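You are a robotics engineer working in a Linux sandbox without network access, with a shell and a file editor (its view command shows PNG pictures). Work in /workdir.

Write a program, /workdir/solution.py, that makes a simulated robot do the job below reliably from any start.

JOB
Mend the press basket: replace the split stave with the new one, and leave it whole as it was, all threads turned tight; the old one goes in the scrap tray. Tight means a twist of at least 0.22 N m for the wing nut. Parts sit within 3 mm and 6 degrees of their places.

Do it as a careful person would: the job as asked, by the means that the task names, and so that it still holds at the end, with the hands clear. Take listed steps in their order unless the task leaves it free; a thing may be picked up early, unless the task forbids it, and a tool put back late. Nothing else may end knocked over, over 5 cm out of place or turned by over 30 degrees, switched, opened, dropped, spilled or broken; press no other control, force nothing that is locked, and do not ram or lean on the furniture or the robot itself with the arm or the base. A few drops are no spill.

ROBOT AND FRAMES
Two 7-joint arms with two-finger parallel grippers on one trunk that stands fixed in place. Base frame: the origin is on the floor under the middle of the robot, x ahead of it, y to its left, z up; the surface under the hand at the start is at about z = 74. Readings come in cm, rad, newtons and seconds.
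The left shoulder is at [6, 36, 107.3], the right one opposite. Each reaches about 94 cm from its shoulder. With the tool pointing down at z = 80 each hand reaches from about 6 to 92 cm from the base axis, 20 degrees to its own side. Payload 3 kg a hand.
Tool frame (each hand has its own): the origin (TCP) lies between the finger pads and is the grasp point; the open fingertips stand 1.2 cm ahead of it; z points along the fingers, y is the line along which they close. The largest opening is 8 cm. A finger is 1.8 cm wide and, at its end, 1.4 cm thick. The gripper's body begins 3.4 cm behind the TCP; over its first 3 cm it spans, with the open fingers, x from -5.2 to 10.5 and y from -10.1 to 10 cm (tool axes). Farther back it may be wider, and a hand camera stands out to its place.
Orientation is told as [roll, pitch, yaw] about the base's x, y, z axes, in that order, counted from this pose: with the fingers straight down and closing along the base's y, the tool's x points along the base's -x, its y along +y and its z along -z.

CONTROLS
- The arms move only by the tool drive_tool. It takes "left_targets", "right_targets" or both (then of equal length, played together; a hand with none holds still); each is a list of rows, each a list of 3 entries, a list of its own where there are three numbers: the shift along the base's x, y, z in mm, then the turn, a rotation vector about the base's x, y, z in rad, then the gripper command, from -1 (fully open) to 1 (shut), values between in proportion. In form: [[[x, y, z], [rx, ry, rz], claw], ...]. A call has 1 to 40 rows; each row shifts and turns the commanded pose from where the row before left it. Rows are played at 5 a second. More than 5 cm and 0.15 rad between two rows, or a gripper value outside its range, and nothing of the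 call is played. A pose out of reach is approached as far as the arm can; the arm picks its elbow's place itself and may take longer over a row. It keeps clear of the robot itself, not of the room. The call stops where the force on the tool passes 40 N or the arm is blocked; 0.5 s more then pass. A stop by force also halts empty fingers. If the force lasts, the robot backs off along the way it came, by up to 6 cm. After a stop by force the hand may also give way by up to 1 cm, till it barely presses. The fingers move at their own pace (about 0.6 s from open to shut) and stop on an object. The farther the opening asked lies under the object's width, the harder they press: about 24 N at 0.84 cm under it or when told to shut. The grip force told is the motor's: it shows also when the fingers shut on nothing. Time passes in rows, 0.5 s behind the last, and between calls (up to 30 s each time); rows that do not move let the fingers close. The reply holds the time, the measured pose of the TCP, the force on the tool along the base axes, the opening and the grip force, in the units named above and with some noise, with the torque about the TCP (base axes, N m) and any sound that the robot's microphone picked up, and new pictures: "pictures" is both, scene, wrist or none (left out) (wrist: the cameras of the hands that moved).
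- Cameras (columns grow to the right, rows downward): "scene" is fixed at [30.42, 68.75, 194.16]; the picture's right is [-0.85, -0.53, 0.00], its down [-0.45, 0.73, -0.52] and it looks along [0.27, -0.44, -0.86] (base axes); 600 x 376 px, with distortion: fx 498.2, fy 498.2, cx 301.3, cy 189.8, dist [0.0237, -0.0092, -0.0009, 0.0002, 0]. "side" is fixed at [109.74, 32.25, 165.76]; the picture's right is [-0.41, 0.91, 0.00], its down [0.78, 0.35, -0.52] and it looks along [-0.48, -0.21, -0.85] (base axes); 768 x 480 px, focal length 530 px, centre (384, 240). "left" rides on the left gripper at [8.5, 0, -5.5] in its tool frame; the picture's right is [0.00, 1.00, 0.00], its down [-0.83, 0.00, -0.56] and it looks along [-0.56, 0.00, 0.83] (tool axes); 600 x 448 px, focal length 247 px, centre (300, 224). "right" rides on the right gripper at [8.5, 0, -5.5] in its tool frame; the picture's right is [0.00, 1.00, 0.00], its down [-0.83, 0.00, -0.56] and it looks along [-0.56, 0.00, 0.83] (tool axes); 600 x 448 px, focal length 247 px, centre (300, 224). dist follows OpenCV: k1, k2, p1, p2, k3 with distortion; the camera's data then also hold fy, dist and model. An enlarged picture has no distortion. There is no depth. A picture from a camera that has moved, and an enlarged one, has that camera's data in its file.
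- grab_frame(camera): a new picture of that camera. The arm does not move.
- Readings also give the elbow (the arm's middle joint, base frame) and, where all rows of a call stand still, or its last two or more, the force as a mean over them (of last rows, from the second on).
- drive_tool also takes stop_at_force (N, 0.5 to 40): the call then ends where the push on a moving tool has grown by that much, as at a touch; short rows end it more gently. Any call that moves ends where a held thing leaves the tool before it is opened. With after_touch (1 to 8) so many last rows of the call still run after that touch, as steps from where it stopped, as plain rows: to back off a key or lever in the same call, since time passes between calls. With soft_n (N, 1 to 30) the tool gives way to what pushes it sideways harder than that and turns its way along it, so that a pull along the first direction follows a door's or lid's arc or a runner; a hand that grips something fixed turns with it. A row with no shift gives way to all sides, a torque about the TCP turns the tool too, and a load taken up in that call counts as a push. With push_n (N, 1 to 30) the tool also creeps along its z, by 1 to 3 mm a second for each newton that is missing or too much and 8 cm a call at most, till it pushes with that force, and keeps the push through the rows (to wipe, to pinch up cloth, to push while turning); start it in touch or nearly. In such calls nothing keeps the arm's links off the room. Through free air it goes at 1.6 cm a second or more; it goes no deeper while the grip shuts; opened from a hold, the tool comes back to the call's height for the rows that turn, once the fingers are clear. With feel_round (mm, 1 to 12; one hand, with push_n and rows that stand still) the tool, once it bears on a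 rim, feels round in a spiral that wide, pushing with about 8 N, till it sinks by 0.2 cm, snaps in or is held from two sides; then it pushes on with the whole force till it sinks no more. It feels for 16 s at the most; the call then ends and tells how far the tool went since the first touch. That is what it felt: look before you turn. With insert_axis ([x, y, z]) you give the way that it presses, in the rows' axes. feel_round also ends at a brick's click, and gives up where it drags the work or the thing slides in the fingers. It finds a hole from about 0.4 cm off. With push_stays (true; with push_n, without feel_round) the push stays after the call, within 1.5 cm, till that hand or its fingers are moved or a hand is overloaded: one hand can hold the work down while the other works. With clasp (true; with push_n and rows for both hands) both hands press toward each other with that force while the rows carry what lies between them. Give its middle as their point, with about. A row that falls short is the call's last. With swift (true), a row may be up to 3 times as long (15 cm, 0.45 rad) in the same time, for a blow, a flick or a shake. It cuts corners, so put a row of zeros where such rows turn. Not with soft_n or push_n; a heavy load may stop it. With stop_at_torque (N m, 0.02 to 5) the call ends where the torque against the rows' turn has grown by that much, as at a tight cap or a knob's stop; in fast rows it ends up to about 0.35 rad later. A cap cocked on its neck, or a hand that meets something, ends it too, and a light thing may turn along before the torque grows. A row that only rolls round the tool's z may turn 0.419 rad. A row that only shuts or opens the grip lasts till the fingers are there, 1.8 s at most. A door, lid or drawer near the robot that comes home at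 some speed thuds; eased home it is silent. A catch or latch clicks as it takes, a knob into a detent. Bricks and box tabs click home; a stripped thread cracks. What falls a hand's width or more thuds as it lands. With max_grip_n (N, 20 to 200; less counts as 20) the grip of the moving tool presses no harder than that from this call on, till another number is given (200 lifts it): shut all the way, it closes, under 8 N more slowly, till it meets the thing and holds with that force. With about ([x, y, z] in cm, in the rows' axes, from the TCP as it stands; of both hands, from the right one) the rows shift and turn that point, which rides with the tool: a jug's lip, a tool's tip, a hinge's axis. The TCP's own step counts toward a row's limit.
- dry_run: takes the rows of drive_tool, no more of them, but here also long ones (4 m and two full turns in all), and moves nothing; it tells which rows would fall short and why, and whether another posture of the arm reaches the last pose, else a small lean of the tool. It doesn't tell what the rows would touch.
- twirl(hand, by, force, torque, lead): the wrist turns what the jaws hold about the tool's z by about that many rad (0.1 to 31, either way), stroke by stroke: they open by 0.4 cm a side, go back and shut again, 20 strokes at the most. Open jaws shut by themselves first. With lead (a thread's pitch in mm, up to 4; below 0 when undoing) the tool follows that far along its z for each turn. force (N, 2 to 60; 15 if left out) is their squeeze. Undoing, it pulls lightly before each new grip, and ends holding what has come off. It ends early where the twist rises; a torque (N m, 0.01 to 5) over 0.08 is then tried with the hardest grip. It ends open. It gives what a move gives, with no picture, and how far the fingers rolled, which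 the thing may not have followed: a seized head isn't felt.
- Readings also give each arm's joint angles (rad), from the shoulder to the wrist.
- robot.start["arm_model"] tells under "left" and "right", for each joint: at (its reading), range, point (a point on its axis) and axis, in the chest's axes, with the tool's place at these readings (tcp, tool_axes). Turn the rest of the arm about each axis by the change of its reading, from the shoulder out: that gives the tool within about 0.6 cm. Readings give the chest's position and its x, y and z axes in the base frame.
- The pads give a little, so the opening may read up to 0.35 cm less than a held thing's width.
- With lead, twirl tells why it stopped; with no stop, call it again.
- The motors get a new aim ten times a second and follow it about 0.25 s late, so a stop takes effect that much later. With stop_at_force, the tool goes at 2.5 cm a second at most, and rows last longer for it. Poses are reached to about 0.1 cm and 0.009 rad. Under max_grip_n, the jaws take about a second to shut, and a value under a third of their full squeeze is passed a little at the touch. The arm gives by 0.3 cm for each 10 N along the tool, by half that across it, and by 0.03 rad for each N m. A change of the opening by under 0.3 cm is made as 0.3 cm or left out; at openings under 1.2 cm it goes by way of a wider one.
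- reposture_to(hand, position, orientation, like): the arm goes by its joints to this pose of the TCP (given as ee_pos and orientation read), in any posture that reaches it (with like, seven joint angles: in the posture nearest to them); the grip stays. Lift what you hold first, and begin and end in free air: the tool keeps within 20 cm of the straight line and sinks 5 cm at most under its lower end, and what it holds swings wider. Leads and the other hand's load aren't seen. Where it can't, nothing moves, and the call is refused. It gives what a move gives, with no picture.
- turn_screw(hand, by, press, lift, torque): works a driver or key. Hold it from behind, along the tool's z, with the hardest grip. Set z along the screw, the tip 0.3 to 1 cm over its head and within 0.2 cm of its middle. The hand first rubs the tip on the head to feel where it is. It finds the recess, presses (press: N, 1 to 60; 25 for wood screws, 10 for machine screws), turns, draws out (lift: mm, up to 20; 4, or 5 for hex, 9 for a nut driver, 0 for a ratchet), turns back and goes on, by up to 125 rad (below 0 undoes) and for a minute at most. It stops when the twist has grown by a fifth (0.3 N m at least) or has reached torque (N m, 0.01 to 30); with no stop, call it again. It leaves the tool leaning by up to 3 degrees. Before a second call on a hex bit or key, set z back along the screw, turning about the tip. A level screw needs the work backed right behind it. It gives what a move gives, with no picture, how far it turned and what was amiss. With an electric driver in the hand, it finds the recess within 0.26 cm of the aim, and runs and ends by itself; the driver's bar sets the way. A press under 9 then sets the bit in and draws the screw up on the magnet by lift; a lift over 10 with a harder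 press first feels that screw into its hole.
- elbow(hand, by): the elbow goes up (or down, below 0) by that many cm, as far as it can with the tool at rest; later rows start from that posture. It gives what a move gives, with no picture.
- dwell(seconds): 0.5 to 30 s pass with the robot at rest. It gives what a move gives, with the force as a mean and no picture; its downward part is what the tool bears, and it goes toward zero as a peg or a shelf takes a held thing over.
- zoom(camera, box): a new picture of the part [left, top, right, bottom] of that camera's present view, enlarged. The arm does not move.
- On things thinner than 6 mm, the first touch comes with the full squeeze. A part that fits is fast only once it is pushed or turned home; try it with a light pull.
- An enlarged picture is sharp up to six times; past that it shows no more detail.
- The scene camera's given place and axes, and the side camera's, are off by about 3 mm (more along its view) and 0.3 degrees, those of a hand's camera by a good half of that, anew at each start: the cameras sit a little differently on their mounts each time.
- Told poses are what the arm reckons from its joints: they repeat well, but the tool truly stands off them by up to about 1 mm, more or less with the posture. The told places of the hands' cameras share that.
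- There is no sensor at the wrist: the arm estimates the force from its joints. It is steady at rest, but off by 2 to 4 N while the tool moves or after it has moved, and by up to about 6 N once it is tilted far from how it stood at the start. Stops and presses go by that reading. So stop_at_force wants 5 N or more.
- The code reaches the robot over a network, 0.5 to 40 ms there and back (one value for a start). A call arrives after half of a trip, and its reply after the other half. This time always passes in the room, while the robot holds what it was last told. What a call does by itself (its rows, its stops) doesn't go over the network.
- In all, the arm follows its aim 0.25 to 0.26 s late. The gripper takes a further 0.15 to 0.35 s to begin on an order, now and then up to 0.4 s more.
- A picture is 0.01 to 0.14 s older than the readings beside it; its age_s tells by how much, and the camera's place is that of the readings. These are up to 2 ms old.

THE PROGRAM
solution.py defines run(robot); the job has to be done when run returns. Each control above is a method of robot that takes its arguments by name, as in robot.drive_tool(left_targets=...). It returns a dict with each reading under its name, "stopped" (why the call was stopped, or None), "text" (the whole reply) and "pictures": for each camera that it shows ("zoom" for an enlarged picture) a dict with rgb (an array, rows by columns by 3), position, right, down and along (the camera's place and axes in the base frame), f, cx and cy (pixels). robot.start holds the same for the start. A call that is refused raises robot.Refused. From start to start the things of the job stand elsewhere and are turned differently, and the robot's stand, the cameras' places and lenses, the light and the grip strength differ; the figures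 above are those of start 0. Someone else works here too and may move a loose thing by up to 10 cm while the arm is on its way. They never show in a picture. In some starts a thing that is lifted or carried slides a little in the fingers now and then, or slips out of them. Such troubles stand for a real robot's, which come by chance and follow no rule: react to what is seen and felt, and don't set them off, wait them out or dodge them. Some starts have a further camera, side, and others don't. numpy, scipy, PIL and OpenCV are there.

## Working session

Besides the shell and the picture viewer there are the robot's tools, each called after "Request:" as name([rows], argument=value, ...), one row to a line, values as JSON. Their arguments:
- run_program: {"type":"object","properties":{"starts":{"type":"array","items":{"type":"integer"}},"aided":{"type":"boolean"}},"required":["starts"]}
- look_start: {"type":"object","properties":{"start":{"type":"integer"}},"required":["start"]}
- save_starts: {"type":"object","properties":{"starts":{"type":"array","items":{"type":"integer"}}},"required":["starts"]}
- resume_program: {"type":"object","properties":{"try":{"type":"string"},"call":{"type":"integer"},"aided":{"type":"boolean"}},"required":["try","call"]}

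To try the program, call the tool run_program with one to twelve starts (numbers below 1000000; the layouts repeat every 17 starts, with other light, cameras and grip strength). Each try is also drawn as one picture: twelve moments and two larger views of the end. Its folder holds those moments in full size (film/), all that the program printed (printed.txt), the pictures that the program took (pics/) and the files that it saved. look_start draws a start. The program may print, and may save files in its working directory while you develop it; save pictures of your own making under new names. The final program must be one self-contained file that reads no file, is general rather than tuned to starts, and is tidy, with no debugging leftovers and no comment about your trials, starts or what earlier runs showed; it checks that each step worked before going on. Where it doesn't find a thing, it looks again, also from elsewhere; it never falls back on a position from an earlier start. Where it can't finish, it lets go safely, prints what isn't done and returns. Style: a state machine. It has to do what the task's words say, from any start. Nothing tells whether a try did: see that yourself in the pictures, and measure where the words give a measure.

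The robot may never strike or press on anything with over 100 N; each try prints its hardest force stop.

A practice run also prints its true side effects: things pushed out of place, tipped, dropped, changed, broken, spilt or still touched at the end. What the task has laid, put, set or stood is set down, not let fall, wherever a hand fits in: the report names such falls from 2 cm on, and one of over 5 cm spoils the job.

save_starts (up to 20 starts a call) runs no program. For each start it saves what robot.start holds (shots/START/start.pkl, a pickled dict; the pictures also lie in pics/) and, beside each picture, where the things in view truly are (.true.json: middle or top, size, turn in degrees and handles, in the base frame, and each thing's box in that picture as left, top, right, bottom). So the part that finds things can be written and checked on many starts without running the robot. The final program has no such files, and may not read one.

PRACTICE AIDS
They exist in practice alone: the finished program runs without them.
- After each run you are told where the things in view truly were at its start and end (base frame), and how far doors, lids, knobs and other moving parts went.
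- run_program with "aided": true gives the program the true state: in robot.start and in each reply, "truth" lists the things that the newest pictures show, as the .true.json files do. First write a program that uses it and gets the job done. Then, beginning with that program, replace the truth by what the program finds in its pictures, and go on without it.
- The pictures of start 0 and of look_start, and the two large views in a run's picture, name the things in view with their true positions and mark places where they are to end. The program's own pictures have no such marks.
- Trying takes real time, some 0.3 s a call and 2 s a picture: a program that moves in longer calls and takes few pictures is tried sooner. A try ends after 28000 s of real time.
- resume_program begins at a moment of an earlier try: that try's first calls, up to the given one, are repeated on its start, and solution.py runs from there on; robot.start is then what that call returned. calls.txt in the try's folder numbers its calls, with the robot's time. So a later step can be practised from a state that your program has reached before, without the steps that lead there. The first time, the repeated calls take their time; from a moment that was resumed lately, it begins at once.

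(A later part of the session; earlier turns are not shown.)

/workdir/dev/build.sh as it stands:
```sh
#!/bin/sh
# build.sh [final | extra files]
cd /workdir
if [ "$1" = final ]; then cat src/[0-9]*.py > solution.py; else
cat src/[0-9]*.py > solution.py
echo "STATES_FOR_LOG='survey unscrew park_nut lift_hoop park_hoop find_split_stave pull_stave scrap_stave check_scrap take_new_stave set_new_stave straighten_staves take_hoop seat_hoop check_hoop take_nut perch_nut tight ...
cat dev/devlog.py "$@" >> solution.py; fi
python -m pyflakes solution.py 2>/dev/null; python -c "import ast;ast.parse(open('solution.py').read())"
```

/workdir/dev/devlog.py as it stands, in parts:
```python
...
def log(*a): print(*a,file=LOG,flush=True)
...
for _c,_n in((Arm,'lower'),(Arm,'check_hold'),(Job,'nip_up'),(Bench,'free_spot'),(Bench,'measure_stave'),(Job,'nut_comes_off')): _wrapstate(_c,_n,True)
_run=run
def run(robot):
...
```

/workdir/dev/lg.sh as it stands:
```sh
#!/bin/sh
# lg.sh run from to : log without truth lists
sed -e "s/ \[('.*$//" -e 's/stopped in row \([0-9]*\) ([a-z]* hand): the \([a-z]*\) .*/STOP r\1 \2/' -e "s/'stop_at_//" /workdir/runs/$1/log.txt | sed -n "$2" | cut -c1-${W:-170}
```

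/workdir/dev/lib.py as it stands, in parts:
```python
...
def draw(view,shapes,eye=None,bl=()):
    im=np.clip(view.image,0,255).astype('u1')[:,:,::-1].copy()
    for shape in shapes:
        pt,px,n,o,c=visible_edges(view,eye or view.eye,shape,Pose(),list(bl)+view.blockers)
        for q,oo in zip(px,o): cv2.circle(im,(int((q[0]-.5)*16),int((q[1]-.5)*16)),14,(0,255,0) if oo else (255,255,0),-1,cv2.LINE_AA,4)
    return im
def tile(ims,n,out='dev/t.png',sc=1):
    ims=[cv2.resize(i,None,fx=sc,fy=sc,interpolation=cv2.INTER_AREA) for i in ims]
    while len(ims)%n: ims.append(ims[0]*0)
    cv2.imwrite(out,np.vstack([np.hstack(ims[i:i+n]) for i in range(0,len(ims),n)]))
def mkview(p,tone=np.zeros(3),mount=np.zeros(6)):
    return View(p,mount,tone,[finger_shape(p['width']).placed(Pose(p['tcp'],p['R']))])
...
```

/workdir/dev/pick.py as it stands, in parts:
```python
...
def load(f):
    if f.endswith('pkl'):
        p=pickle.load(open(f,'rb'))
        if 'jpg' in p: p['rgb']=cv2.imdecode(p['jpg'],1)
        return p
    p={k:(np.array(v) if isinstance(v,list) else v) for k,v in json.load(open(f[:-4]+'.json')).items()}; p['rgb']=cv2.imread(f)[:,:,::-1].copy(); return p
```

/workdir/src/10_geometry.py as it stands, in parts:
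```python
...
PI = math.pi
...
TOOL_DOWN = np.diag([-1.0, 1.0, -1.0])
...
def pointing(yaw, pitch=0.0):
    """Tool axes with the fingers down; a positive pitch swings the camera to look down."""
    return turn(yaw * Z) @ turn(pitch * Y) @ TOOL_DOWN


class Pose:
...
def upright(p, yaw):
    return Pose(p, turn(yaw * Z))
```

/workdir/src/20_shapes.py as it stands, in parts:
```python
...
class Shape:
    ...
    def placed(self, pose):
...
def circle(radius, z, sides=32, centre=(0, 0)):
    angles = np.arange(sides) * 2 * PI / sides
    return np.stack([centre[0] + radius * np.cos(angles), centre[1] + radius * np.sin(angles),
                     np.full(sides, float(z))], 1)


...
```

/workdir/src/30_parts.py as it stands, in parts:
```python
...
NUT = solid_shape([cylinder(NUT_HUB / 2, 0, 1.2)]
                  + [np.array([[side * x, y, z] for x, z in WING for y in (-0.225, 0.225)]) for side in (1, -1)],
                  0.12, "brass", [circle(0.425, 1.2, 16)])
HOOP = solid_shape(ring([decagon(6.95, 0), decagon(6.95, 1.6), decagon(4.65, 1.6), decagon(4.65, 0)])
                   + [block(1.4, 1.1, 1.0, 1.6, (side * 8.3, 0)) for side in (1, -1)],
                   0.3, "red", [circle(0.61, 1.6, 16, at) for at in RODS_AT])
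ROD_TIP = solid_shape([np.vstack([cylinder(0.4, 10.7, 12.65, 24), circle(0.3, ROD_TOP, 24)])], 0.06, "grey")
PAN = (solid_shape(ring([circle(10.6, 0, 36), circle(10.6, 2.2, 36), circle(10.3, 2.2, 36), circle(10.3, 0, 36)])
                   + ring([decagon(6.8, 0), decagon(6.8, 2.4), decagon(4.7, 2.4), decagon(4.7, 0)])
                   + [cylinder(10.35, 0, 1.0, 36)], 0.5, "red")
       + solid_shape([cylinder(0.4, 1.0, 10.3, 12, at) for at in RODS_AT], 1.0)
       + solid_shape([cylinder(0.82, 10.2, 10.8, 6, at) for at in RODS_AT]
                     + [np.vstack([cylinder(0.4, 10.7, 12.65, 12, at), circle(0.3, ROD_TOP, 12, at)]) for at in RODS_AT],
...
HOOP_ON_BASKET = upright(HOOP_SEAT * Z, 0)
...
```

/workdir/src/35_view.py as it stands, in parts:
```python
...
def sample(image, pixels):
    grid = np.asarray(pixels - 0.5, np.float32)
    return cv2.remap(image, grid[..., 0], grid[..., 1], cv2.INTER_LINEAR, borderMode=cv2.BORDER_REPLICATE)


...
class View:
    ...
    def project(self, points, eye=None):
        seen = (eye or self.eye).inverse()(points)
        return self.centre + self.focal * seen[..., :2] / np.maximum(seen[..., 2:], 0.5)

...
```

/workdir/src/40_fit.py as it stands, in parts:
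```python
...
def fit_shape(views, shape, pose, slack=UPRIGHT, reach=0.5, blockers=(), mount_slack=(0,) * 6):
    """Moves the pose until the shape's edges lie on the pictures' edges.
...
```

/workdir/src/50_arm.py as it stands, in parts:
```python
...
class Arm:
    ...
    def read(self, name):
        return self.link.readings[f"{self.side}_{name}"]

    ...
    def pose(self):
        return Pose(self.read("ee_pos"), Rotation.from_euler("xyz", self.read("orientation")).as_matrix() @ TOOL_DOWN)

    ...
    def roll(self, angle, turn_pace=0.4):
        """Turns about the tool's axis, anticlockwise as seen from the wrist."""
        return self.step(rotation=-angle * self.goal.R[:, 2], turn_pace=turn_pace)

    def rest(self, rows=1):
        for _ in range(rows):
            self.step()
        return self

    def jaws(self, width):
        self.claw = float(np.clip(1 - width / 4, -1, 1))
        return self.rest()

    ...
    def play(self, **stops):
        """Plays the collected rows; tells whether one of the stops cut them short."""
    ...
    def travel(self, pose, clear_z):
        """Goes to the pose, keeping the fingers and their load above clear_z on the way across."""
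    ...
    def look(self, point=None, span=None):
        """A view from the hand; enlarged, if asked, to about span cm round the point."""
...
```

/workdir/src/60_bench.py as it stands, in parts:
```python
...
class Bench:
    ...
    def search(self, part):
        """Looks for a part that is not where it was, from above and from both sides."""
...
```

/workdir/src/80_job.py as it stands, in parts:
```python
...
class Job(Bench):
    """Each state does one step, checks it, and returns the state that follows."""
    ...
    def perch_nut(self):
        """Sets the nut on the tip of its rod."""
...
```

```bash
cd /workdir && dev/lg.sh 010_start3 '1,$p' | grep -n "== \|!!\|nip_up\|lower\|check_hold T\|fit_shape perch" | sed -n '25,80p'; grep -h "^#\(175\|176\|181\|183\)" runs/010_start3/log.txt | cut -c1-500
```

```text
250:== set_new_stave
257:      -> check_hold True ([0.06, 0.11, 8.94], [-0.021, -0.003, 3.14])
261:      -> lower 0.061393560162002814 
263:== straighten_staves
288:== take_hoop
289:== calibrate
296:!! take_hoop the fingers met something on the way to the hoop
297:== recover
299:== take_hoop
300:== calibrate
304:== search
320:      -> check_hold True ([-0.05, 5.92, 1.37], [0.003, -0.012, -3.141])
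321:== seat_hoop
328:      -> check_hold True ([0.12, 5.95, 1.4], [0.003, -0.012, -3.139])
332:      -> lower -0.05459459728339766 
339:== take_nut
340:== calibrate
348:== perch_nut
355:      -> check_hold True ([-0.22, 0.05, 1.62], [-0.011, -0.007, 1.574])
357:      fit_shape perch_nut [68.45, 21.03, 74.12] yaw 85.9 tilt 0.0 sup 0.45 n 150  0.0s
361:      -> lower 0.040344878541375806 
363:== tighten
364:== calibrate
425:      -> nip_up 0.6333333333333334 
427:== check_nut
434:== take_nut
435:== calibrate
443:== perch_nut
450:      -> check_hold True ([-0.18, 0.04, 1.62], [-0.001, -0.005, 1.571])
452:      fit_shape perch_nut [67.11, 3.9, 74.12] yaw 85.5 tilt 0.0 sup 0.51 n 150  0.0s
456:      -> lower 0.5048559746044958 
457:!! perch_nut the wing nut did not go onto its rod
458:== recover
460:== perch_nut
467:      -> check_hold True ([-0.15, 0.03, 1.62], [-0.001, 0.0, 1.567])
469:      fit_shape perch_nut [67.1, 3.92, 74.1] yaw 85.6 tilt 0.0 sup 0.50 n 150  0.0s
473:      -> lower 0.5469754199595087 
474:!! perch_nut the wing nut did not go onto its rod
475:== recover
477:== perch_nut
484:      -> check_hold True ([-0.2, 0.04, 1.61], [0.001, -0.0, 1.568])
486:      fit_shape perch_nut [67.12, 3.92, 74.13] yaw 85.6 tilt 0.0 sup 0.52 n 150  0.0s
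490:      -> lower 0.5162417189418278 
491:!! perch_nut the wing nut did not go onto its rod
492:== recover
494:== perch_nut
501:      -> check_hold True ([-0.19, 0.05, 1.62], [0.003, 0.002, 1.568])
503:      fit_shape perch_nut [67.13, 3.92, 74.12] yaw 85.6 tilt 0.0 sup 0.52 n 150  0.0s
507:      -> lower 0.03922314602904464 
509:== tighten
510:== calibrate
579:      -> nip_up 0.62 
581:== check_nut
#175 l t 377.1 [55.99, 60.83, 83.19] [0.002, -0.005, -0.758] F [0.5, -0.8, 0.6] T 0.15 w 2.81 q7 -1.414   
#176 look sight f 279 [('juice pan', [67.6, 12.5, 80.4], -94.0, 0), ('new stave', [61.9, 12.9, 80.0], -94.0, 0), ('top hoop', [59.9, 65.0, 74.8], -44.0, 0), ('wing nut', [55.9, 47.0, 75.2], -32.0, 0), ('wing nut', [69.9, 50.1, 75.2], 148.0, 0), ('split stave', [75.1, -13.0, 75.7], 164.0, 90), ('basket scrap', [76.3, -13.1, 74.4], -100.0, None)]
#181 look sight f 280 [('juice pan', [67.6, 12.5, 80.4], -94.0, 0), ('new stave', [61.9, 12.9, 80.0], -94.0, 0), ('top hoop', [58.1, 59.2, 74.8], -41.0, 0), ('wing nut', [55.9, 47.0, 75.2], -32.0, 0), ('wing nut', [69.9, 50.1, 75.2], 148.0, 0), ('split stave', [75.1, -13.0, 75.7], 164.0, 90), ('basket scrap', [76.3, -13.1, 74.4], -100.0, None)]
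#183 look search f 247 [('juice pan', [67.6, 12.5, 80.4], -94.0, 0), ('new stave', [61.9, 12.9, 80.0], -94.0, 0), ('top hoop', [58.1, 59.2, 74.8], -41.0, 0), ('wing nut', [55.9, 47.0, 75.2], -32.0, 0), ('wing nut', [69.9, 50.1, 75.2], 148.0, 0), ('split stave', [75.1, -13.0, 75.7], 164.0, 90), ('basket scrap', [76.3, -13.1, 74.4], -100.0, None)]
```

View /workdir/runs/010_start0/film.png

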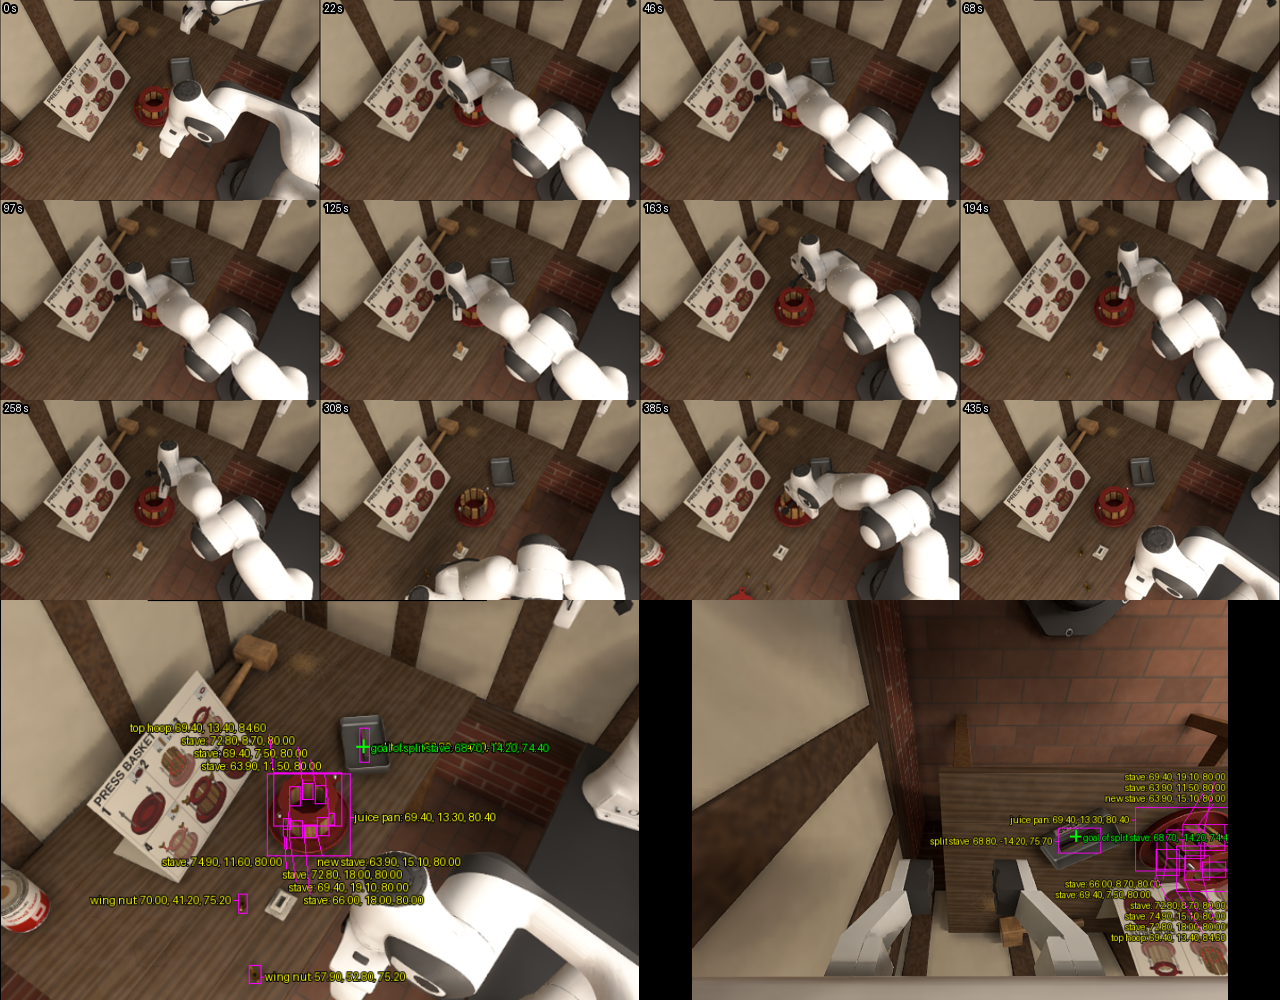

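```bash
cd /workdir
cat dev/lib.py dev/pick.py dev/ptile.py; ls shots/0 shots/0/pics; python - <<'EOF'
import pickle,numpy as np
for s in range(17):
    d=pickle.load(open(f'/workdir/shots/{s}/start.pkl','rb'))
    print(s,list(d['pictures']),d['left_ee_pos'],d['right_ee_pos'],[np.round(d['pictures'][c]['position']).tolist() for c in d['pictures'] if c in('scene','side')])
EOF
```

```text
import sys,glob,time; sys.path.insert(0,'dev')
from pick import load
t0=time.time()
for f in ('10_geometry','20_shapes','30_parts','35_view','40_fit'): exec(open(f'src/{f}.py').read())
def draw(view,shapes,eye=None,bl=()):
    im=np.clip(view.image,0,255).astype('u1')[:,:,::-1].copy()
    for shape in shapes:
        pt,px,n,o,c=visible_edges(view,eye or view.eye,shape,Pose(),list(bl)+view.blockers)
        for q,oo in zip(px,o): cv2.circle(im,(int((q[0]-.5)*16),int((q[1]-.5)*16)),14,(0,255,0) if oo else (255,255,0),-1,cv2.LINE_AA,4)
    return im
def tile(ims,n,out='dev/t.png',sc=1):
    ims=[cv2.resize(i,None,fx=sc,fy=sc,interpolation=cv2.INTER_AREA) for i in ims]
    while len(ims)%n: ims.append(ims[0]*0)
    cv2.imwrite(out,np.vstack([np.hstack(ims[i:i+n]) for i in range(0,len(ims),n)]))
def mkview(p,tone=np.zeros(3),mount=np.zeros(6)):
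    return View(p,mount,tone,[finger_shape(p['width']).placed(Pose(p['tcp'],p['R']))])
def tabletone(v):
    t,s=v.spread(tone_of(v.image),level_grid((68,10),45,1,74)[33:58]); return np.median(t[s],0)
def truth(p,n): return [t for t in p['truth'] if t['name']==n]
import json,pickle,cv2,numpy as np
def load(f):
    if f.endswith('pkl'):
        p=pickle.load(open(f,'rb'))
        if 'jpg' in p: p['rgb']=cv2.imdecode(p['jpg'],1)
        return p
    p={k:(np.array(v) if isinstance(v,list) else v) for k,v in json.load(open(f[:-4]+'.json')).items()}; p['rgb']=cv2.imread(f)[:,:,::-1].copy(); return p
import cv2,numpy as np,sys,os,pickle
sys.path.insert(0,'dev'); from pick import load
out=sys.argv[1]; n=int(sys.argv[2]); sc=float(os.environ.get('SC',1))
ims=[]
for f in sys.argv[3:]:
    im=load(f)['rgb'][:,:,::-1].copy()
    im=cv2.resize(im,(int(600*sc),int(448*sc)),interpolation=cv2.INTER_AREA if sc<1 else cv2.INTER_CUBIC)
    cv2.putText(im,os.path.basename(f)[4:-4],(4,16),0,0.5,(0,255,255),1); ims.append(im)
while len(ims)%n: ims.append(ims[0]*0)
cv2.imwrite(out,np.vstack([np.hstack(ims[i:i+n]) for i in range(0,len(ims),n)]))
shots/0:
pics
start.pkl

shots/0/pics:
000_left.json
000_left.png
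000_left.true.json
000_right.json
000_right.png
000_right.true.json
000_scene.json
000_scene.png
000_scene.true.json
000_side.json
000_side.png
000_side.true.json
0 ['scene', 'right', 'left', 'side'] [44.52, 34.31, 110.97] [66.6, -16.05, 110.16] [[30.0, 69.0, 194.0], [110.0, 32.0, 166.0]]
1 ['scene', 'right', 'left', 'side'] [59.88, 30.24, 111.14] [49.67, -16.3, 114.22] [[7.0, 102.0, 158.0], [26.0, 6.0, 185.0]]
2 ['scene', 'right', 'left', 'side'] [49.26, 29.23, 111.39] [60.82, -11.53, 106.25] [[-0.0, 104.0, 163.0], [75.0, 86.0, 153.0]]
3 ['scene', 'right', 'left', 'side'] [56.59, 37.28, 110.48] [55.18, -14.75, 106.57] [[91.0, 71.0, 163.0], [33.0, -2.0, 181.0]]
4 ['scene', 'right', 'left', 'side'] [43.25, 28.1, 114.47] [40.81, -4.76, 108.43] [[29.0, 76.0, 147.0], [40.0, 29.0, 216.0]]
5 ['scene', 'right', 'left', 'side'] [59.19, 32.44, 107.62] [50.06, -18.57, 105.46] [[104.0, -63.0, 150.0], [-22.0, 153.0, 224.0]]
6 ['scene', 'right', 'left', 'side'] [55.41, 12.48, 109.12] [45.63, -29.43, 111.35] [[31.0, -69.0, 201.0], [48.0, -3.0, 187.0]]
7 ['scene', 'right', 'left', 'side'] [60.94, 33.84, 107.08] [67.3, -18.63, 106.64] [[35.0, 83.0, 146.0], [28.0, -3.0, 182.0]]
8 ['scene', 'right', 'left', 'side'] [46.49, 35.4, 106.69] [40.6, -6.04, 107.48] [[43.0, 84.0, 149.0], [38.0, 7.0, 185.0]]
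9 ['scene', 'right', 'left', 'side'] [58.01, 30.8, 106.81] [56.38, -19.95, 112.56] [[73.0, 97.0, 166.0], [23.0, -16.0, 210.0]]
10 ['scene', 'right', 'left', 'side'] [61.38, 22.16, 111.56] [59.82, -27.79, 105.91] [[85.0, 64.0, 168.0], [39.0, -8.0, 185.0]]
11 ['scene', 'right', 'left', 'side'] [48.55, 17.85, 111.12] [54.22, -22.12, 115.89] [[38.0, 78.0, 153.0], [30.0, -3.0, 187.0]]
12 ['scene', 'right', 'left', 'side'] [56.83, 39.82, 115.13] [60.89, -12.64, 111.02] [[12.0, 80.0, 150.0], [15.0, -0.0, 185.0]]
13 ['scene', 'right', 'left', 'side'] [61.97, 21.44, 114.39] [46.64, -27.36, 105.96] [[48.0, 73.0, 162.0], [23.0, 10.0, 219.0]]
14 ['scene', 'right', 'left', 'side'] [55.83, 22.0, 108.06] [51.89, -16.37, 109.64] [[22.0, 76.0, 142.0], [108.0, -51.0, 163.0]]
15 ['scene', 'right', 'left', 'side'] [53.57, 27.78, 113.06] [49.89, -12.2, 112.44] [[17.0, 69.0, 154.0], [31.0, -6.0, 185.0]]
16 ['scene', 'right', 'left', 'side'] [61.59, 28.82, 109.18] [66.94, -19.28, 109.17] [[76.0, 67.0, 155.0], [38.0, -9.0, 184.0]]
```

```bash
cd /workdir && cat > dev/e9.py <<'EOF'

def _run(robot):
    j=Job(robot); L,R=j.arms
    L.travel(Pose((55,16,106),pointing(0)),100)
    R.travel(Pose((55,-14,106),pointing(PI/2,-0.98)),100)
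    R.look()
    L.roll(-PI/2).rest().play(); R.look()
    L.roll(PI/4).rest().play(); R.look()
    L.jaws(2.7).roll(-PI/4).rest().play(); R.look()
    log('L',L.pose.p,L.pose.R)
EOF
sed -i 's/^_run=run$/_run=run/' dev/devlog.py; dev/build.sh dev/e9.py
```

```text
(no output)
```

Request:
run_program(starts=[2], aided=true)

```text
start 2: the program ran to its end; ended at 10 s after 9 calls; force stops 0; side effects: none; picture: runs/011_start2/film.png
truly, at the start (base frame, cm): juice pan middle [65.0, 11.4, 80.4], turned -48.0 degrees; new stave middle [48.9, 36.1, 79.8], turned -99.0 degrees; stave middle [63.8, 5.8, 80.0], turned -12.0 degrees; stave middle [67.4, 6.2, 80.0], turned 24.0 degrees; stave middle [70.1, 8.6, 80.0], turned 60.0 degrees; stave middle [70.8, 12.1, 80.0], turned 96.0 degrees; stave middle [69.3, 15.3, 80.0], turned 132.0 degrees; stave middle [66.2, 17.1, 80.0], turned 168.0 degrees; stave middle [62.6, 16.7, 80.0], turned -156.0 degrees; stave middle [60.0, 14.3, 80.0], turned -120.0 degrees; stave middle [59.3, 10.8, 80.0], turned -84.0 degrees; top hoop middle [65.0, 11.4, 84.6], turned -48.0 degrees; wing nut middle [59.2, 17.8, 86.6], turned -48.0 degrees; wing nut middle [70.8, 5.1, 86.6], turned -48.0 degrees; split stave middle [60.7, 7.5, 80.0], turned -48.0 degrees; basket scrap top [64.2, -16.3, 74.4], turned -86.0 degrees
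truly, at the end (base frame, cm): juice pan middle [65.0, 11.4, 80.4], turned -48.0 degrees; new stave middle [48.9, 36.1, 79.8], turned -99.0 degrees; stave middle [63.8, 5.8, 80.0], turned -12.0 degrees; stave middle [67.4, 6.2, 80.0], turned 24.0 degrees; stave middle [70.1, 8.6, 80.0], turned 60.0 degrees; stave middle [70.8, 12.1, 80.0], turned 96.0 degrees; stave middle [69.3, 15.3, 80.0], turned 132.0 degrees; stave middle [66.2, 17.1, 80.0], turned 168.0 degrees; stave middle [62.6, 16.7, 80.0], turned -156.0 degrees; stave middle [60.0, 14.3, 80.0], turned -120.0 degrees; stave middle [59.3, 10.8, 80.0], turned -84.0 degrees; top hoop middle [65.0, 11.4, 84.6], turned -48.0 degrees; wing nut middle [59.2, 17.8, 86.6], turned -48.0 degrees; wing nut middle [70.8, 5.1, 86.6], turned -48.0 degrees; split stave middle [60.7, 7.5, 80.0], turned -48.0 degrees; basket scrap top [64.2, -16.3, 74.4], turned -86.0 degrees
```

```bash
cd /workdir; dev/lg.sh 011_start2 '1,$p'; cat > dev/h1.py <<'EOF'
exec(open('dev/lib.py').read())
fs=sorted(glob.glob('runs/011_start2/pic_*.pkl'))
import re
L=[l for l in open('runs/011_start2/log.txt') if ' l t ' in l]
ims=[]
for f in fs:
    p=load(f); n=int(f.split('_')[-3] if False else re.search(r'pic_(\d+)',f).group(1))
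    l=[x for x in L if int(x.split()[0][1:])<n][-1]
    a=re.findall(r'\[[^\]]*\]',l); pos=eval(a[0]); ori=eval(a[1])
    T=Pose(pos,Rotation.from_euler('xyz',ori).as_matrix()@TOOL_DOWN)
    v=View(p); im=cv2.resize(p['rgb'][:,:,::-1],None,fx=2,fy=2,interpolation=cv2.INTER_CUBIC)
    def line(a,b,c):
        q=v.project(T(np.array([a,b],float)))*2; cv2.line(im,tuple(np.int32(q[0])),tuple(np.int32(q[1])),c,1,cv2.LINE_AA)
    k=len(ims)
    for z in range(-20,3,2):
        if k==0: line((0,-10,z),(0,-10,z),(0,255,0)); line((-6,0,z),(12,0,z),(0,255,0))
        if k==0:
            for x in range(-6,13,2): line((x,0,2),(x,0,-20),(0,255,0) if x else (0,0,255))
        if k in(1,3):
            if k==1: line((-6,0,z),(12,0,z),(0,255,0))
    ims.append(im)
tile(ims,2,sc=0.75)
EOF
python dev/h1.py
```

```text
#1 l t 1.8 [55.04, 15.91, 105.95] [0.0, 0.0, 0.0] F [2.6, 1.5, -0.5] T -0.04 w 7.99 q7 0.38   
#2 r t 5.5 [54.91, -14.05, 105.93] [0.0, -0.983, 1.572] F [2.6, -0.8, 0.4] T 0.22 w 7.99 q7 -2.108   
#3 look _run f 247
#4 l t 7.1 [55.05, 15.93, 105.97] [-0.004, 0.0, -1.574] F [-1.7, 0.7, 0.0] T -0.07 w 7.99 q7 -1.194   
#5 look _run f 247
#6 l t 8.2 [55.04, 15.9, 105.98] [-0.002, 0.0, -0.784] F [1.4, 1.6, -1.7] T 0.09 w 7.99 q7 -0.403   
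#7 look _run f 247
#8 l t 10.4 [55.09, 15.96, 106.0] [-0.003, 0.0, -1.571] F [0.2, -0.1, -0.5] T 0.09 w 2.71 q7 -1.192   
#9 look _run f 247
L [ 55.09  15.96 106.  ] [[ 2.03673204e-04  9.99995479e-01 -2.99999544e-03]
 [ 9.99999979e-01 -2.03672287e-04  6.11018695e-07]
 [ 0.00000000e+00 -2.99999550e-03 -9.99995500e-01]]
END
```

View /workdir/dev/t.png

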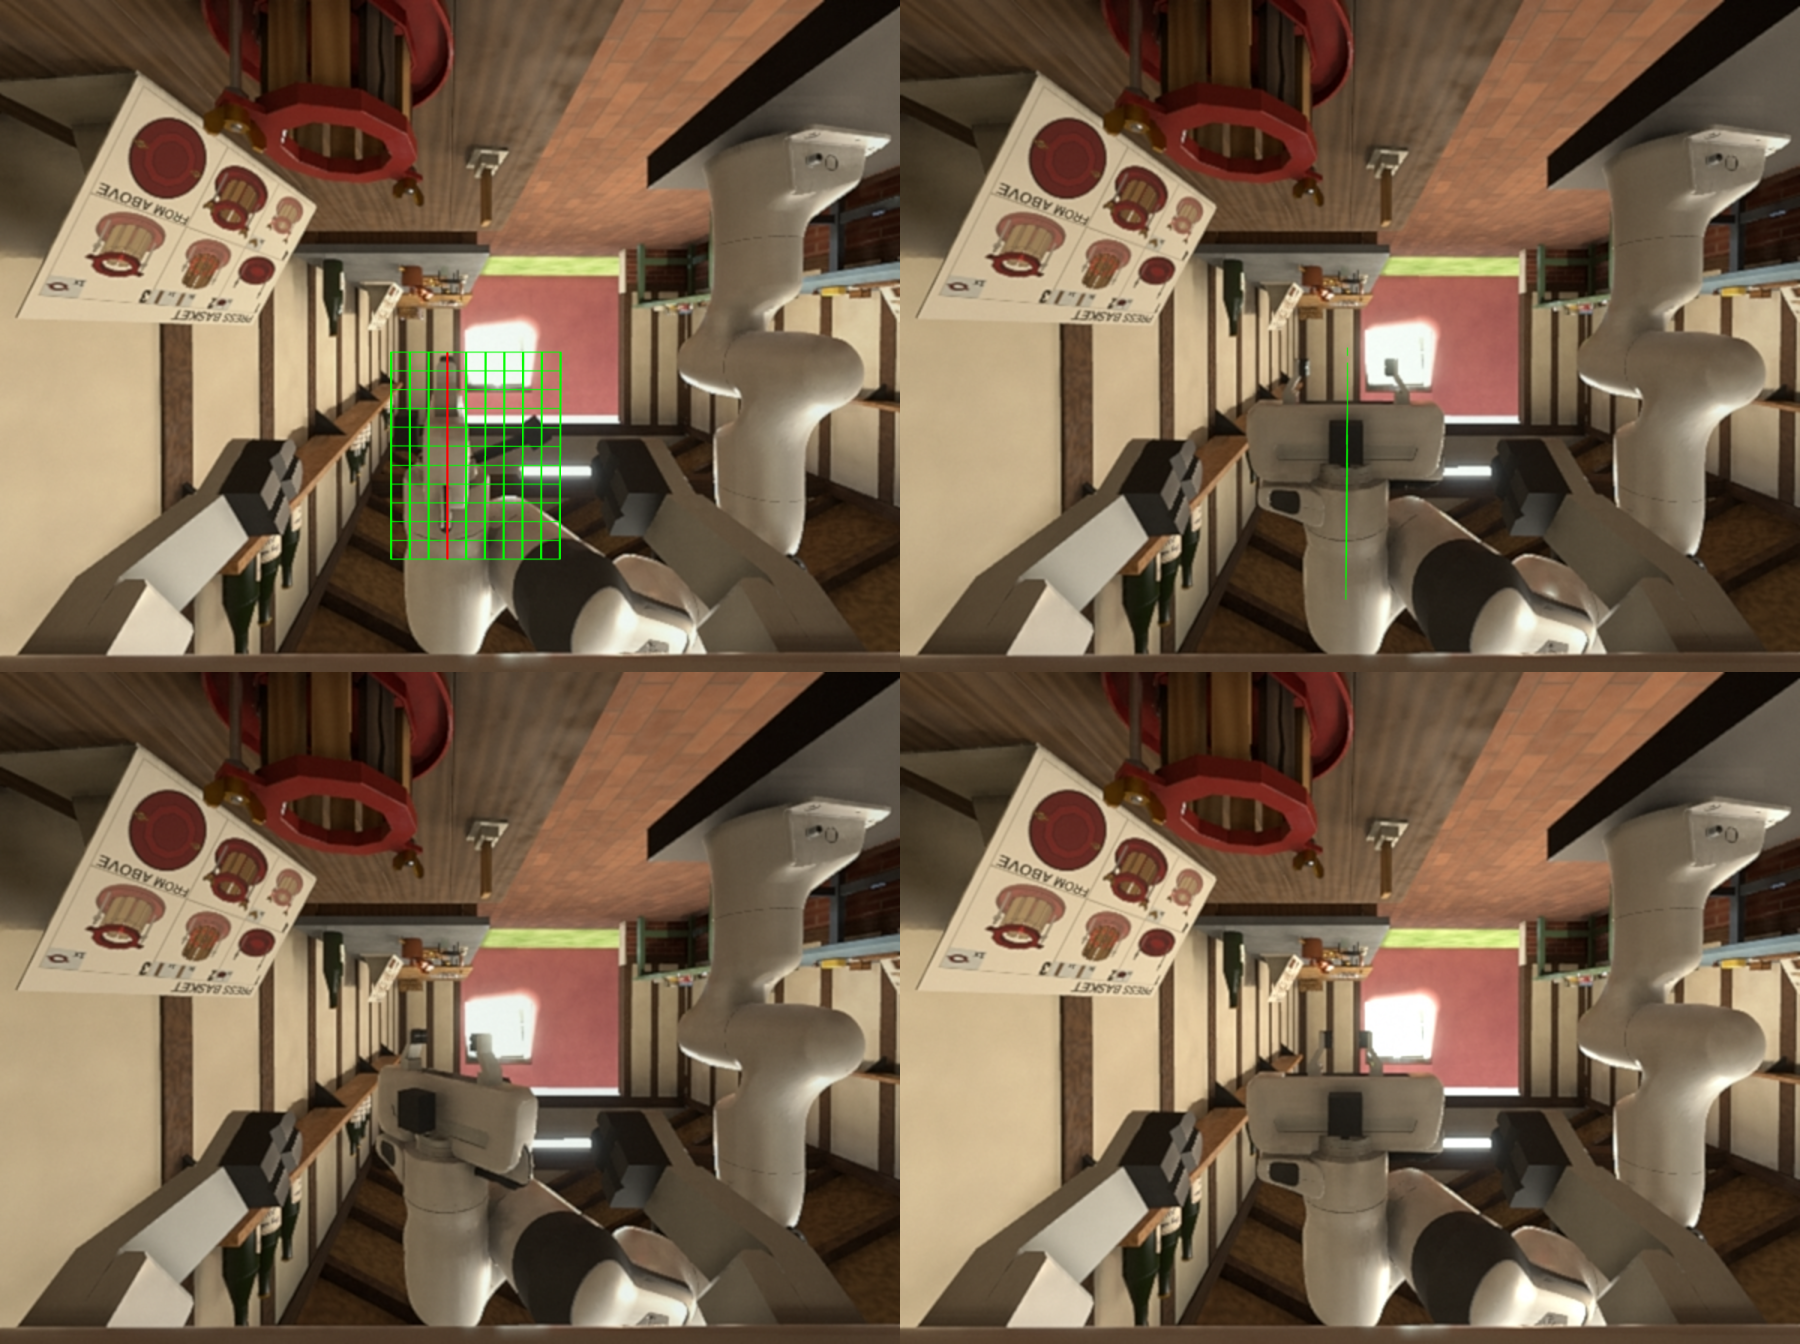

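```bash
cd /workdir && cat > dev/h1.py <<'EOF'
exec(open('dev/lib.py').read())
import re
fs=sorted(glob.glob('runs/011_start2/pic_*.pkl'))
L=[l for l in open('runs/011_start2/log.txt') if ' l t ' in l]
ims=[]
for k,f in enumerate(fs):
    if k==2: continue
    p=load(f); n=int(re.search(r'pic_(\d+)',f).group(1))
    l=[x for x in L if int(x.split()[0][1:])<n][-1]
    a=re.findall(r'\[[^\]]*\]',l); pos=eval(a[0]); ori=eval(a[1])
    T=Pose(pos,Rotation.from_euler('xyz',ori).as_matrix()@TOOL_DOWN)
    v=View(p)
    u,z=np.meshgrid(np.arange(-13,13,.05),np.arange(-24,3,.05))
    P=np.stack([u,0*u,z] if k==0 else [0*u,u,z],-1)
    im=np.clip(sample(p['rgb'].astype('f4'),v.project(T(P)))*1.6,0,255).astype('u1')[:,:,::-1].copy()
    for a in range(-12,13,2):
        for b in range(-24,3,2): cv2.circle(im,(int((a+13)*20),int((b+24)*20)),1,(0,255,0) if a and b else (0,0,255),-1)
    ims.append(im)
tile(ims,3)
EOF
python dev/h1.py
```

```text
(no output)
```

View /workdir/dev/t.png

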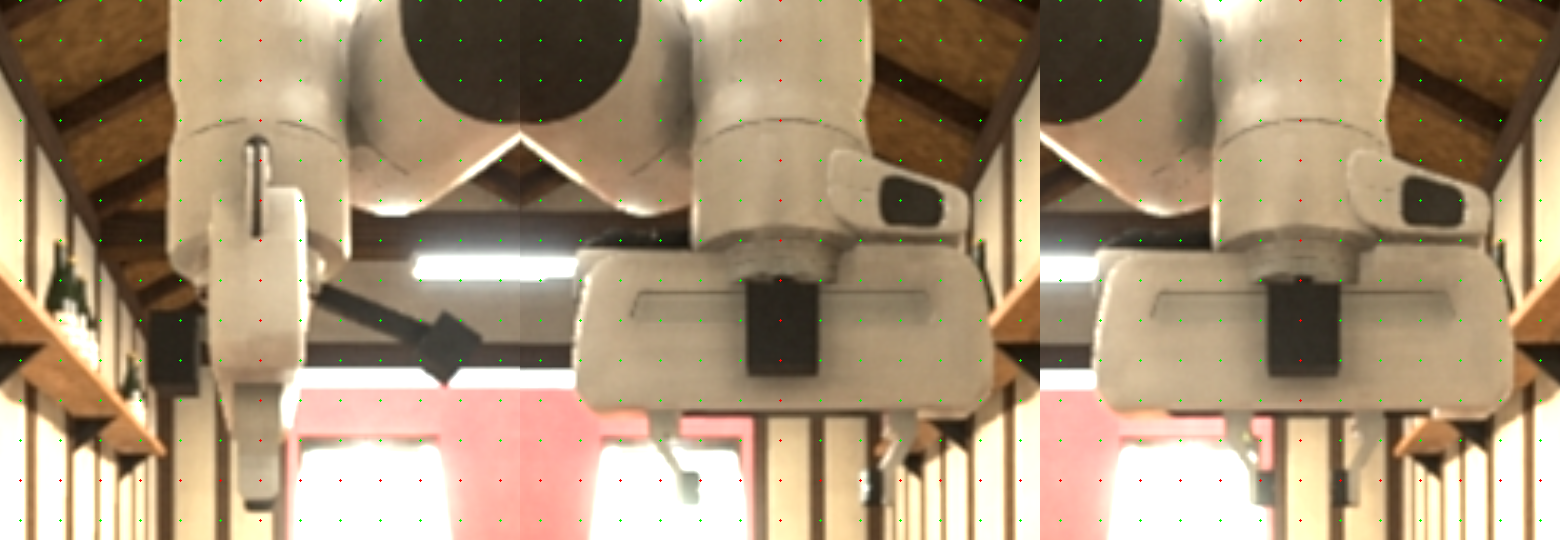

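```bash
cd /workdir
dev/lg.sh 010_start3 '434,530p' | grep -v "look \|calibrate" | cut -c1-140;  dev/lg.sh 010_start3 '/== park_nut/,/== lift_hoop/p' | sed -n '14,32p' | cut -c1-130
```

```text
== take_nut
#274 l t 548.5 [70.09, 50.05, 79.8] [0.002, -0.002, -2.138] F [0.1, -1.0, -1.5] T 0.02 w 5.59 q7 -2.234   
      fit_shape sight [69.96, 50.06, 74.08] yaw 147.5 tilt 0.0 sup 0.95 n 202  0.0s
      fit_shape sight [69.97, 50.08, 74.11] yaw 147.5 tilt 0.0 sup 0.94 n 202  0.0s
#276 l t 549.5 [69.97, 50.07, 79.8] [0.002, -0.002, -2.138] F [-0.2, -1.2, -0.5] T 0.03 w 5.59 q7 -2.236   
#277 l t 551.6 [69.91, 50.06, 75.78] [0.002, -0.002, -2.138] F [1.5, -0.5, 1.0] T -0.03 w 5.59 q7 -2.224 {force': 9}  
#278 l t 553.4 [69.96, 50.07, 75.78] [0.002, -0.002, -2.138] F [1.4, -0.7, 1.7] T 0.03 w 4.09 q7 -2.224   
== perch_nut
#279 l t 558.3 [67.07, 3.83, 91.55] [0.004, -0.004, -0.082] F [0.3, -1.2, 0.1] T 0.08 w 4.09 q7 0.419   
      fit_shape sight [67.8, 12.48, 74.12] yaw 85.5 tilt 0.0 sup 0.81 n 1002  0.1s
      fit_shape sight [67.8, 12.48, 74.12] yaw 85.5 tilt 0.0 sup 0.81 n 1001  0.0s
      fit_shape check_hold [67.26, 3.86, 89.93] yaw -94.7 tilt 0.5 sup 0.92 n 174  0.0s
      -> check_hold True ([-0.18, 0.04, 1.62], [-0.001, -0.005, 1.571])
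      fit_shape perch_nut [67.11, 3.9, 74.12] yaw 85.5 tilt 0.0 sup 0.51 n 150  0.0s
#283 l t 559.3 [66.99, 3.88, 91.57] [-0.003, 0.007, -0.075] F [0.8, -0.3, 0.1] T 0.16 w 4.09 q7 0.419   
#284 l t 561.0 [66.99, 3.87, 88.72] [-0.003, 0.007, -0.075] F [0.8, -0.7, 2.0] T 0.17 w 4.09 q7 0.419 {force': 8}  
#285 l t 562.5 [66.97, 3.89, 88.4] [-0.002, 0.007, -0.075] F [0.7, -0.9, -0.2] T 0.19 w 4.09 q7 0.419 {force': 6} STOP r5 force
      -> lower 0.5048559746044958 
!! perch_nut the wing nut did not go onto its rod
== recover
#286 l t 563.8 [66.95, 3.9, 92.41] [-0.003, 0.007, -0.075] F [1.2, -1.6, 0.0] T 0.15 w 4.09 q7 0.419   
== perch_nut
#287 l t 564.7 [66.97, 3.88, 91.56] [0.005, 0.004, -0.075] F [0.6, -1.3, 1.0] T 0.05 w 4.09 q7 0.426   
      fit_shape sight [67.77, 12.51, 74.1] yaw 85.6 tilt 0.0 sup 0.80 n 1018  0.1s
      fit_shape sight [67.77, 12.51, 74.1] yaw 85.6 tilt 0.0 sup 0.80 n 1018  0.0s
      fit_shape check_hold [67.11, 3.91, 89.94] yaw -94.1 tilt 0.4 sup 0.91 n 175  0.0s
      -> check_hold True ([-0.15, 0.03, 1.62], [-0.001, 0.0, 1.567])
      fit_shape perch_nut [67.1, 3.92, 74.1] yaw 85.6 tilt 0.0 sup 0.50 n 150  0.0s
#291 l t 565.6 [66.95, 3.85, 91.56] [-0.002, 0.0, -0.084] F [1.0, -1.8, 1.2] T 0.01 w 4.09 q7 0.414   
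#292 l t 567.3 [66.95, 3.83, 88.64] [0.0, 0.002, -0.084] F [1.4, -1.0, 1.1] T 0.27 w 4.09 q7 0.417 {force': 8}  
#293 l t 568.7 [66.93, 3.84, 88.42] [0.0, 0.002, -0.084] F [1.0, -0.4, 1.1] T 0.23 w 4.09 q7 0.417 {force': 6} STOP r4 force
      -> lower 0.5469754199595087 
!! perch_nut the wing nut did not go onto its rod
== recover
#294 l t 570.0 [66.89, 3.84, 92.44] [-0.002, 0.002, -0.084] F [1.5, -0.1, 1.0] T -0.03 w 4.09 q7 0.415   
== perch_nut
#295 l t 570.9 [66.95, 3.97, 91.48] [0.0, 0.002, -0.084] F [-0.8, -0.6, -0.2] T 0.04 w 4.09 q7 0.414   
      fit_shape sight [67.8, 12.5, 74.13] yaw 85.6 tilt 0.0 sup 0.80 n 1006  0.1s
      fit_shape sight [67.8, 12.5, 74.13] yaw 85.6 tilt 0.0 sup 0.81 n 1005  0.0s
      fit_shape check_hold [67.15, 3.99, 89.87] yaw -94.7 tilt 0.2 sup 0.91 n 175  0.0s
      -> check_hold True ([-0.2, 0.04, 1.61], [0.001, -0.0, 1.568])
      fit_shape perch_nut [67.12, 3.92, 74.13] yaw 85.6 tilt 0.0 sup 0.52 n 150  0.0s
#299 l t 571.8 [66.92, 3.84, 91.51] [-0.004, -0.007, -0.075] F [-1.3, -0.7, -0.5] T 0.16 w 4.09 q7 0.424   
#300 l t 573.5 [66.93, 3.84, 88.59] [-0.004, -0.007, -0.075] F [0.4, -0.2, 1.0] T 0.15 w 4.09 q7 0.426 {force': 8}  
#301 l t 574.9 [66.92, 3.83, 88.4] [-0.004, -0.007, -0.075] F [0.3, -0.5, 1.0] T 0.17 w 4.09 q7 0.426 {force': 6} STOP r4 force
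      -> lower 0.5162417189418278 
!! perch_nut the wing nut did not go onto its rod
== recover
#302 l t 576.2 [66.91, 3.87, 92.4] [-0.003, -0.005, -0.075] F [-0.1, -1.3, 1.8] T 0.01 w 4.09 q7 0.424   
== perch_nut
#303 l t 577.1 [66.95, 3.93, 91.5] [0.0, 0.002, -0.084] F [0.1, -1.8, 0.1] T 0.0 w 4.09 q7 0.415   
      fit_shape sight [67.8, 12.51, 74.12] yaw 85.6 tilt 0.0 sup 0.80 n 1003  0.1s
      fit_shape sight [67.8, 12.51, 74.12] yaw 85.6 tilt 0.0 sup 0.80 n 1002  0.0s
      fit_shape check_hold [67.14, 3.96, 89.88] yaw -94.6 tilt 0.3 sup 0.92 n 172  0.0s
      -> check_hold True ([-0.19, 0.05, 1.62], [0.003, 0.002, 1.568])
      fit_shape perch_nut [67.13, 3.92, 74.12] yaw 85.6 tilt 0.0 sup 0.52 n 150  0.0s
#307 l t 578.0 [66.92, 3.83, 91.49] [0.009, -0.002, -0.075] F [1.2, -1.8, -0.2] T 0.12 w 4.09 q7 0.431   
#308 l t 579.7 [66.87, 3.84, 88.7] [0.007, 0.0, -0.075] F [1.1, -1.5, 0.5] T 0.21 w 4.09 q7 0.433 {force': 8}  
#309 l t 581.3 [66.85, 3.88, 87.93] [0.007, 0.0, -0.075] F [0.1, -0.8, 2.1] T 0.15 w 4.09 q7 0.433 {force': 6} STOP r5 force
      -> lower 0.03922314602904464 
#310 l t 583.2 [66.92, 3.86, 91.83] [0.007, 0.0, -0.075] F [0.9, -1.3, 2.1] T 0.07 w 5.7 q7 0.431   
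== tighten
#311 l t 586.4 [67.17, 3.9, 91.87] [0.002, -0.005, -1.65] F [0.1, -0.7, 0.3] T 0.03 w 5.7 q7 -1.04   
      fit_shape sight [67.74, 12.48, 74.1] yaw 85.4 tilt 0.0 sup 0.84 n 694  0.0s
      fit_shape sight [67.74, 12.48, 74.1] yaw 85.4 tilt 0.0 sup 0.84 n 694  0.0s
      best_fit measure_on_basket [67.05, 3.92, 86.3] yaw -94.3 tilt 0.0 sup 0.95 n 158  0.1s
#314 l t 587.5 [67.07, 3.91, 91.82] [-0.009, -0.003, -1.648] F [0.7, -0.4, 0.3] T 0.04 w 5.7 q7 -1.04   
#315 l t 589.6 [67.05, 3.92, 88.0] [-0.007, -0.003, -1.648] F [-1.1, -0.6, 0.5] T 0.15 w 5.7 q7 -1.03 {force': 9}  
#316 l t 591.4 [66.92, 3.85, 88.01] [-0.007, 0.004, -1.641] F [-2.8, 0.7, 0.9] T 0.07 w 1.68 q7 -1.018   
#317 l t 592.1 [66.92, 3.85, 88.01] [-0.007, 0.002, -1.641] F [-5.0, 0.8, 3.3] T 0.08 w 1.68 q7 -1.019   
#318 l t 593.4 [66.91, 3.86, 87.99] [-0.005, 0.002, -2.834] F [-3.9, 1.7, 4.4] T 0.13 w 1.68 q7 -2.107 {torque': 0.45}  
#319 l t 596.7 [67.04, 3.87, 87.93] [-0.009, 0.0, 0.311] F [0.6, -1.2, 0.5] T -0.04 w 5.57 q7 0.768   
#320 l t 598.2 [67.02, 3.91, 87.93] [-0.007, 0.0, 0.305] F [-0.5, -2.4, 0.4] T -0.07 w 1.68 q7 0.763   
#321 l t 598.9 [67.02, 3.91, 87.93] [-0.007, 0.0, 0.305] F [-0.8, -2.3, 2.4] T -0.07 w 1.68 q7 0.763   
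#322 l t 601.6 [66.84, 3.83, 87.89] [-0.007, -0.002, -2.845] F [-3.3, -2.8, 3.4] T 0.13 w 1.68 q7 -2.11 {torque': 0.45}  
#323 l t 605.1 [66.99, 3.9, 87.9] [-0.007, 0.002, 0.304] F [0.0, -1.2, -0.6] T 0.12 w 5.57 q7 0.766   
#324 l t 606.8 [66.99, 3.91, 87.91] [-0.007, 0.002, 0.306] F [-0.1, -0.4, -0.4] T 0.09 w 1.68 q7 0.768   
#325 l t 607.5 [66.99, 3.91, 87.91] [-0.009, 0.002, 0.306] F [-0.2, -0.6, 2.0] T 0.09 w 1.68 q7 0.768   
#326 l t 609.8 [66.87, 3.82, 87.87] [-0.009, 0.0, -2.845] F [-3.8, 0.5, 4.9] T 0.1 w 1.68 q7 -2.103 {torque': 0.45}  
#327 l t 613.1 [67.02, 3.84, 87.89] [-0.005, -0.002, 0.307] F [2.8, -0.1, 1.5] T 0.01 w 5.57 q7 0.777   
#65 l t 141.7 [67.07, 4.01, 91.18] [-0.007, 0.003, -1.653] F [0.4, -1.0, -0.3] T 0.21 w 5.68 q7 -1.052   
#66 look sight f 247
      fit_shape sight [67.74, 12.54, 74.11] yaw 85.5 tilt 0.0 sup 0.84 n 720  0.0s
      fit_shape sight [67.74, 12.54, 74.1] yaw 85.5 tilt 0.0 sup 0.84 n 721  0.0s
#67 look sight_nut f 764
      best_fit measure_on_basket [67.08, 4.02, 85.58] yaw 85.5 tilt 0.0 sup 0.92 n 156  0.1s
#68 l t 142.9 [67.05, 4.05, 91.18] [0.002, 0.002, -1.653] F [0.7, -0.3, 0.1] T 0.22 w 5.68 q7 -1.051   
#69 l t 145.0 [67.07, 4.05, 87.27] [0.002, 0.0, -1.653] F [0.7, -1.5, 0.9] T 0.18 w 5.68 q7 -1.04 {force': 9}  
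#70 l t 146.5 [66.93, 4.04, 87.25] [-0.002, 0.002, -1.653] F [-3.9, -0.6, 0.4] T 0.17 w 1.68 q7 -1.04   
#71 l t 149.0 [66.82, 3.91, 87.27] [0.0, 0.002, 0.049] F [-9.3, -2.4, 3.8] T 0.13 w 1.68 q7 0.517 {torque': 1.1}  
#72 l t 151.3 [67.04, 3.99, 91.05] [0.004, -0.003, 0.049] F [-1.2, -1.6, 1.4] T -0.02 w 5.57 q7 0.522   
#73 l t 154.4 [67.07, 3.99, 91.13] [0.004, -0.005, -1.522] F [0.3, -0.1, 0.7] T 0.04 w 5.57 q7 -0.937   
#74 look sight f 247
      fit_shape sight [67.73, 12.51, 74.1] yaw 85.6 tilt 0.0 sup 0.88 n 722  0.0s
      fit_shape sight [67.73, 12.51, 74.1] yaw 85.6 tilt 0.0 sup 0.88 n 722  0.0s
#75 look sight_nut f 759
      best_fit measure_on_basket [67.07, 3.96, 85.58] yaw -177.2 tilt 0.0 sup 0.96 n 203  0.1s
#76 l t 155.6 [67.07, 3.99, 91.12] [-0.003, -0.002, -1.522] F [0.8, -0.3, 0.4] T 0.02 w 5.57 q7 -0.937   
#77 l t 157.7 [67.09, 4.01, 87.32] [-0.003, -0.002, -1.522] F [2.0, -2.9, -0.1] T -0.15 w 5.57 q7 -0.929 {force': 9}  
```

```bash
cd /workdir && cat > dev/v1.py <<'EOF'
exec(open('dev/lib.py').read())
import re
d='runs/010_start3/'
fs=sorted(glob.glob(d+'pic_*perch_nut.pkl')); ims=[]
for f in fs[1:3]:
    p=load(f); v=mkview(p,p['tone'],p['mount']); T=Pose(p['tcp'],p['R']); H=Pose(*p['hold'])
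    fit=fit_shape([v],ROD_TIP,upright((67.1,3.9,74.12),0),(0.1,0.1,0,0,0,0),0.25)
    ims.append(draw(v,[ROD_TIP.placed(fit.pose),NUT.placed(T*H)]))
    n=int(re.search(r'pic_(\d+)',f).group(1))
    p=load(glob.glob(d+'pic_%03d_*'%(n-1))[0]); v=mkview(p,p['tone'],p['mount'])
    ims.append(draw(v,[NUT.placed(T*H)]))
    p=load(glob.glob(d+'pic_%03d_*'%(n-2))[0]); v=mkview(p,p['tone'],p['mount'])
    ims.append(draw(v,[(PAN+HOOP.placed(HOOP_ON_BASKET)).placed(upright((67.8,12.46,74.12),math.radians(85.5)))]))
tile(ims,3)
EOF
python dev/v1.py
```

```text
(no output)
```

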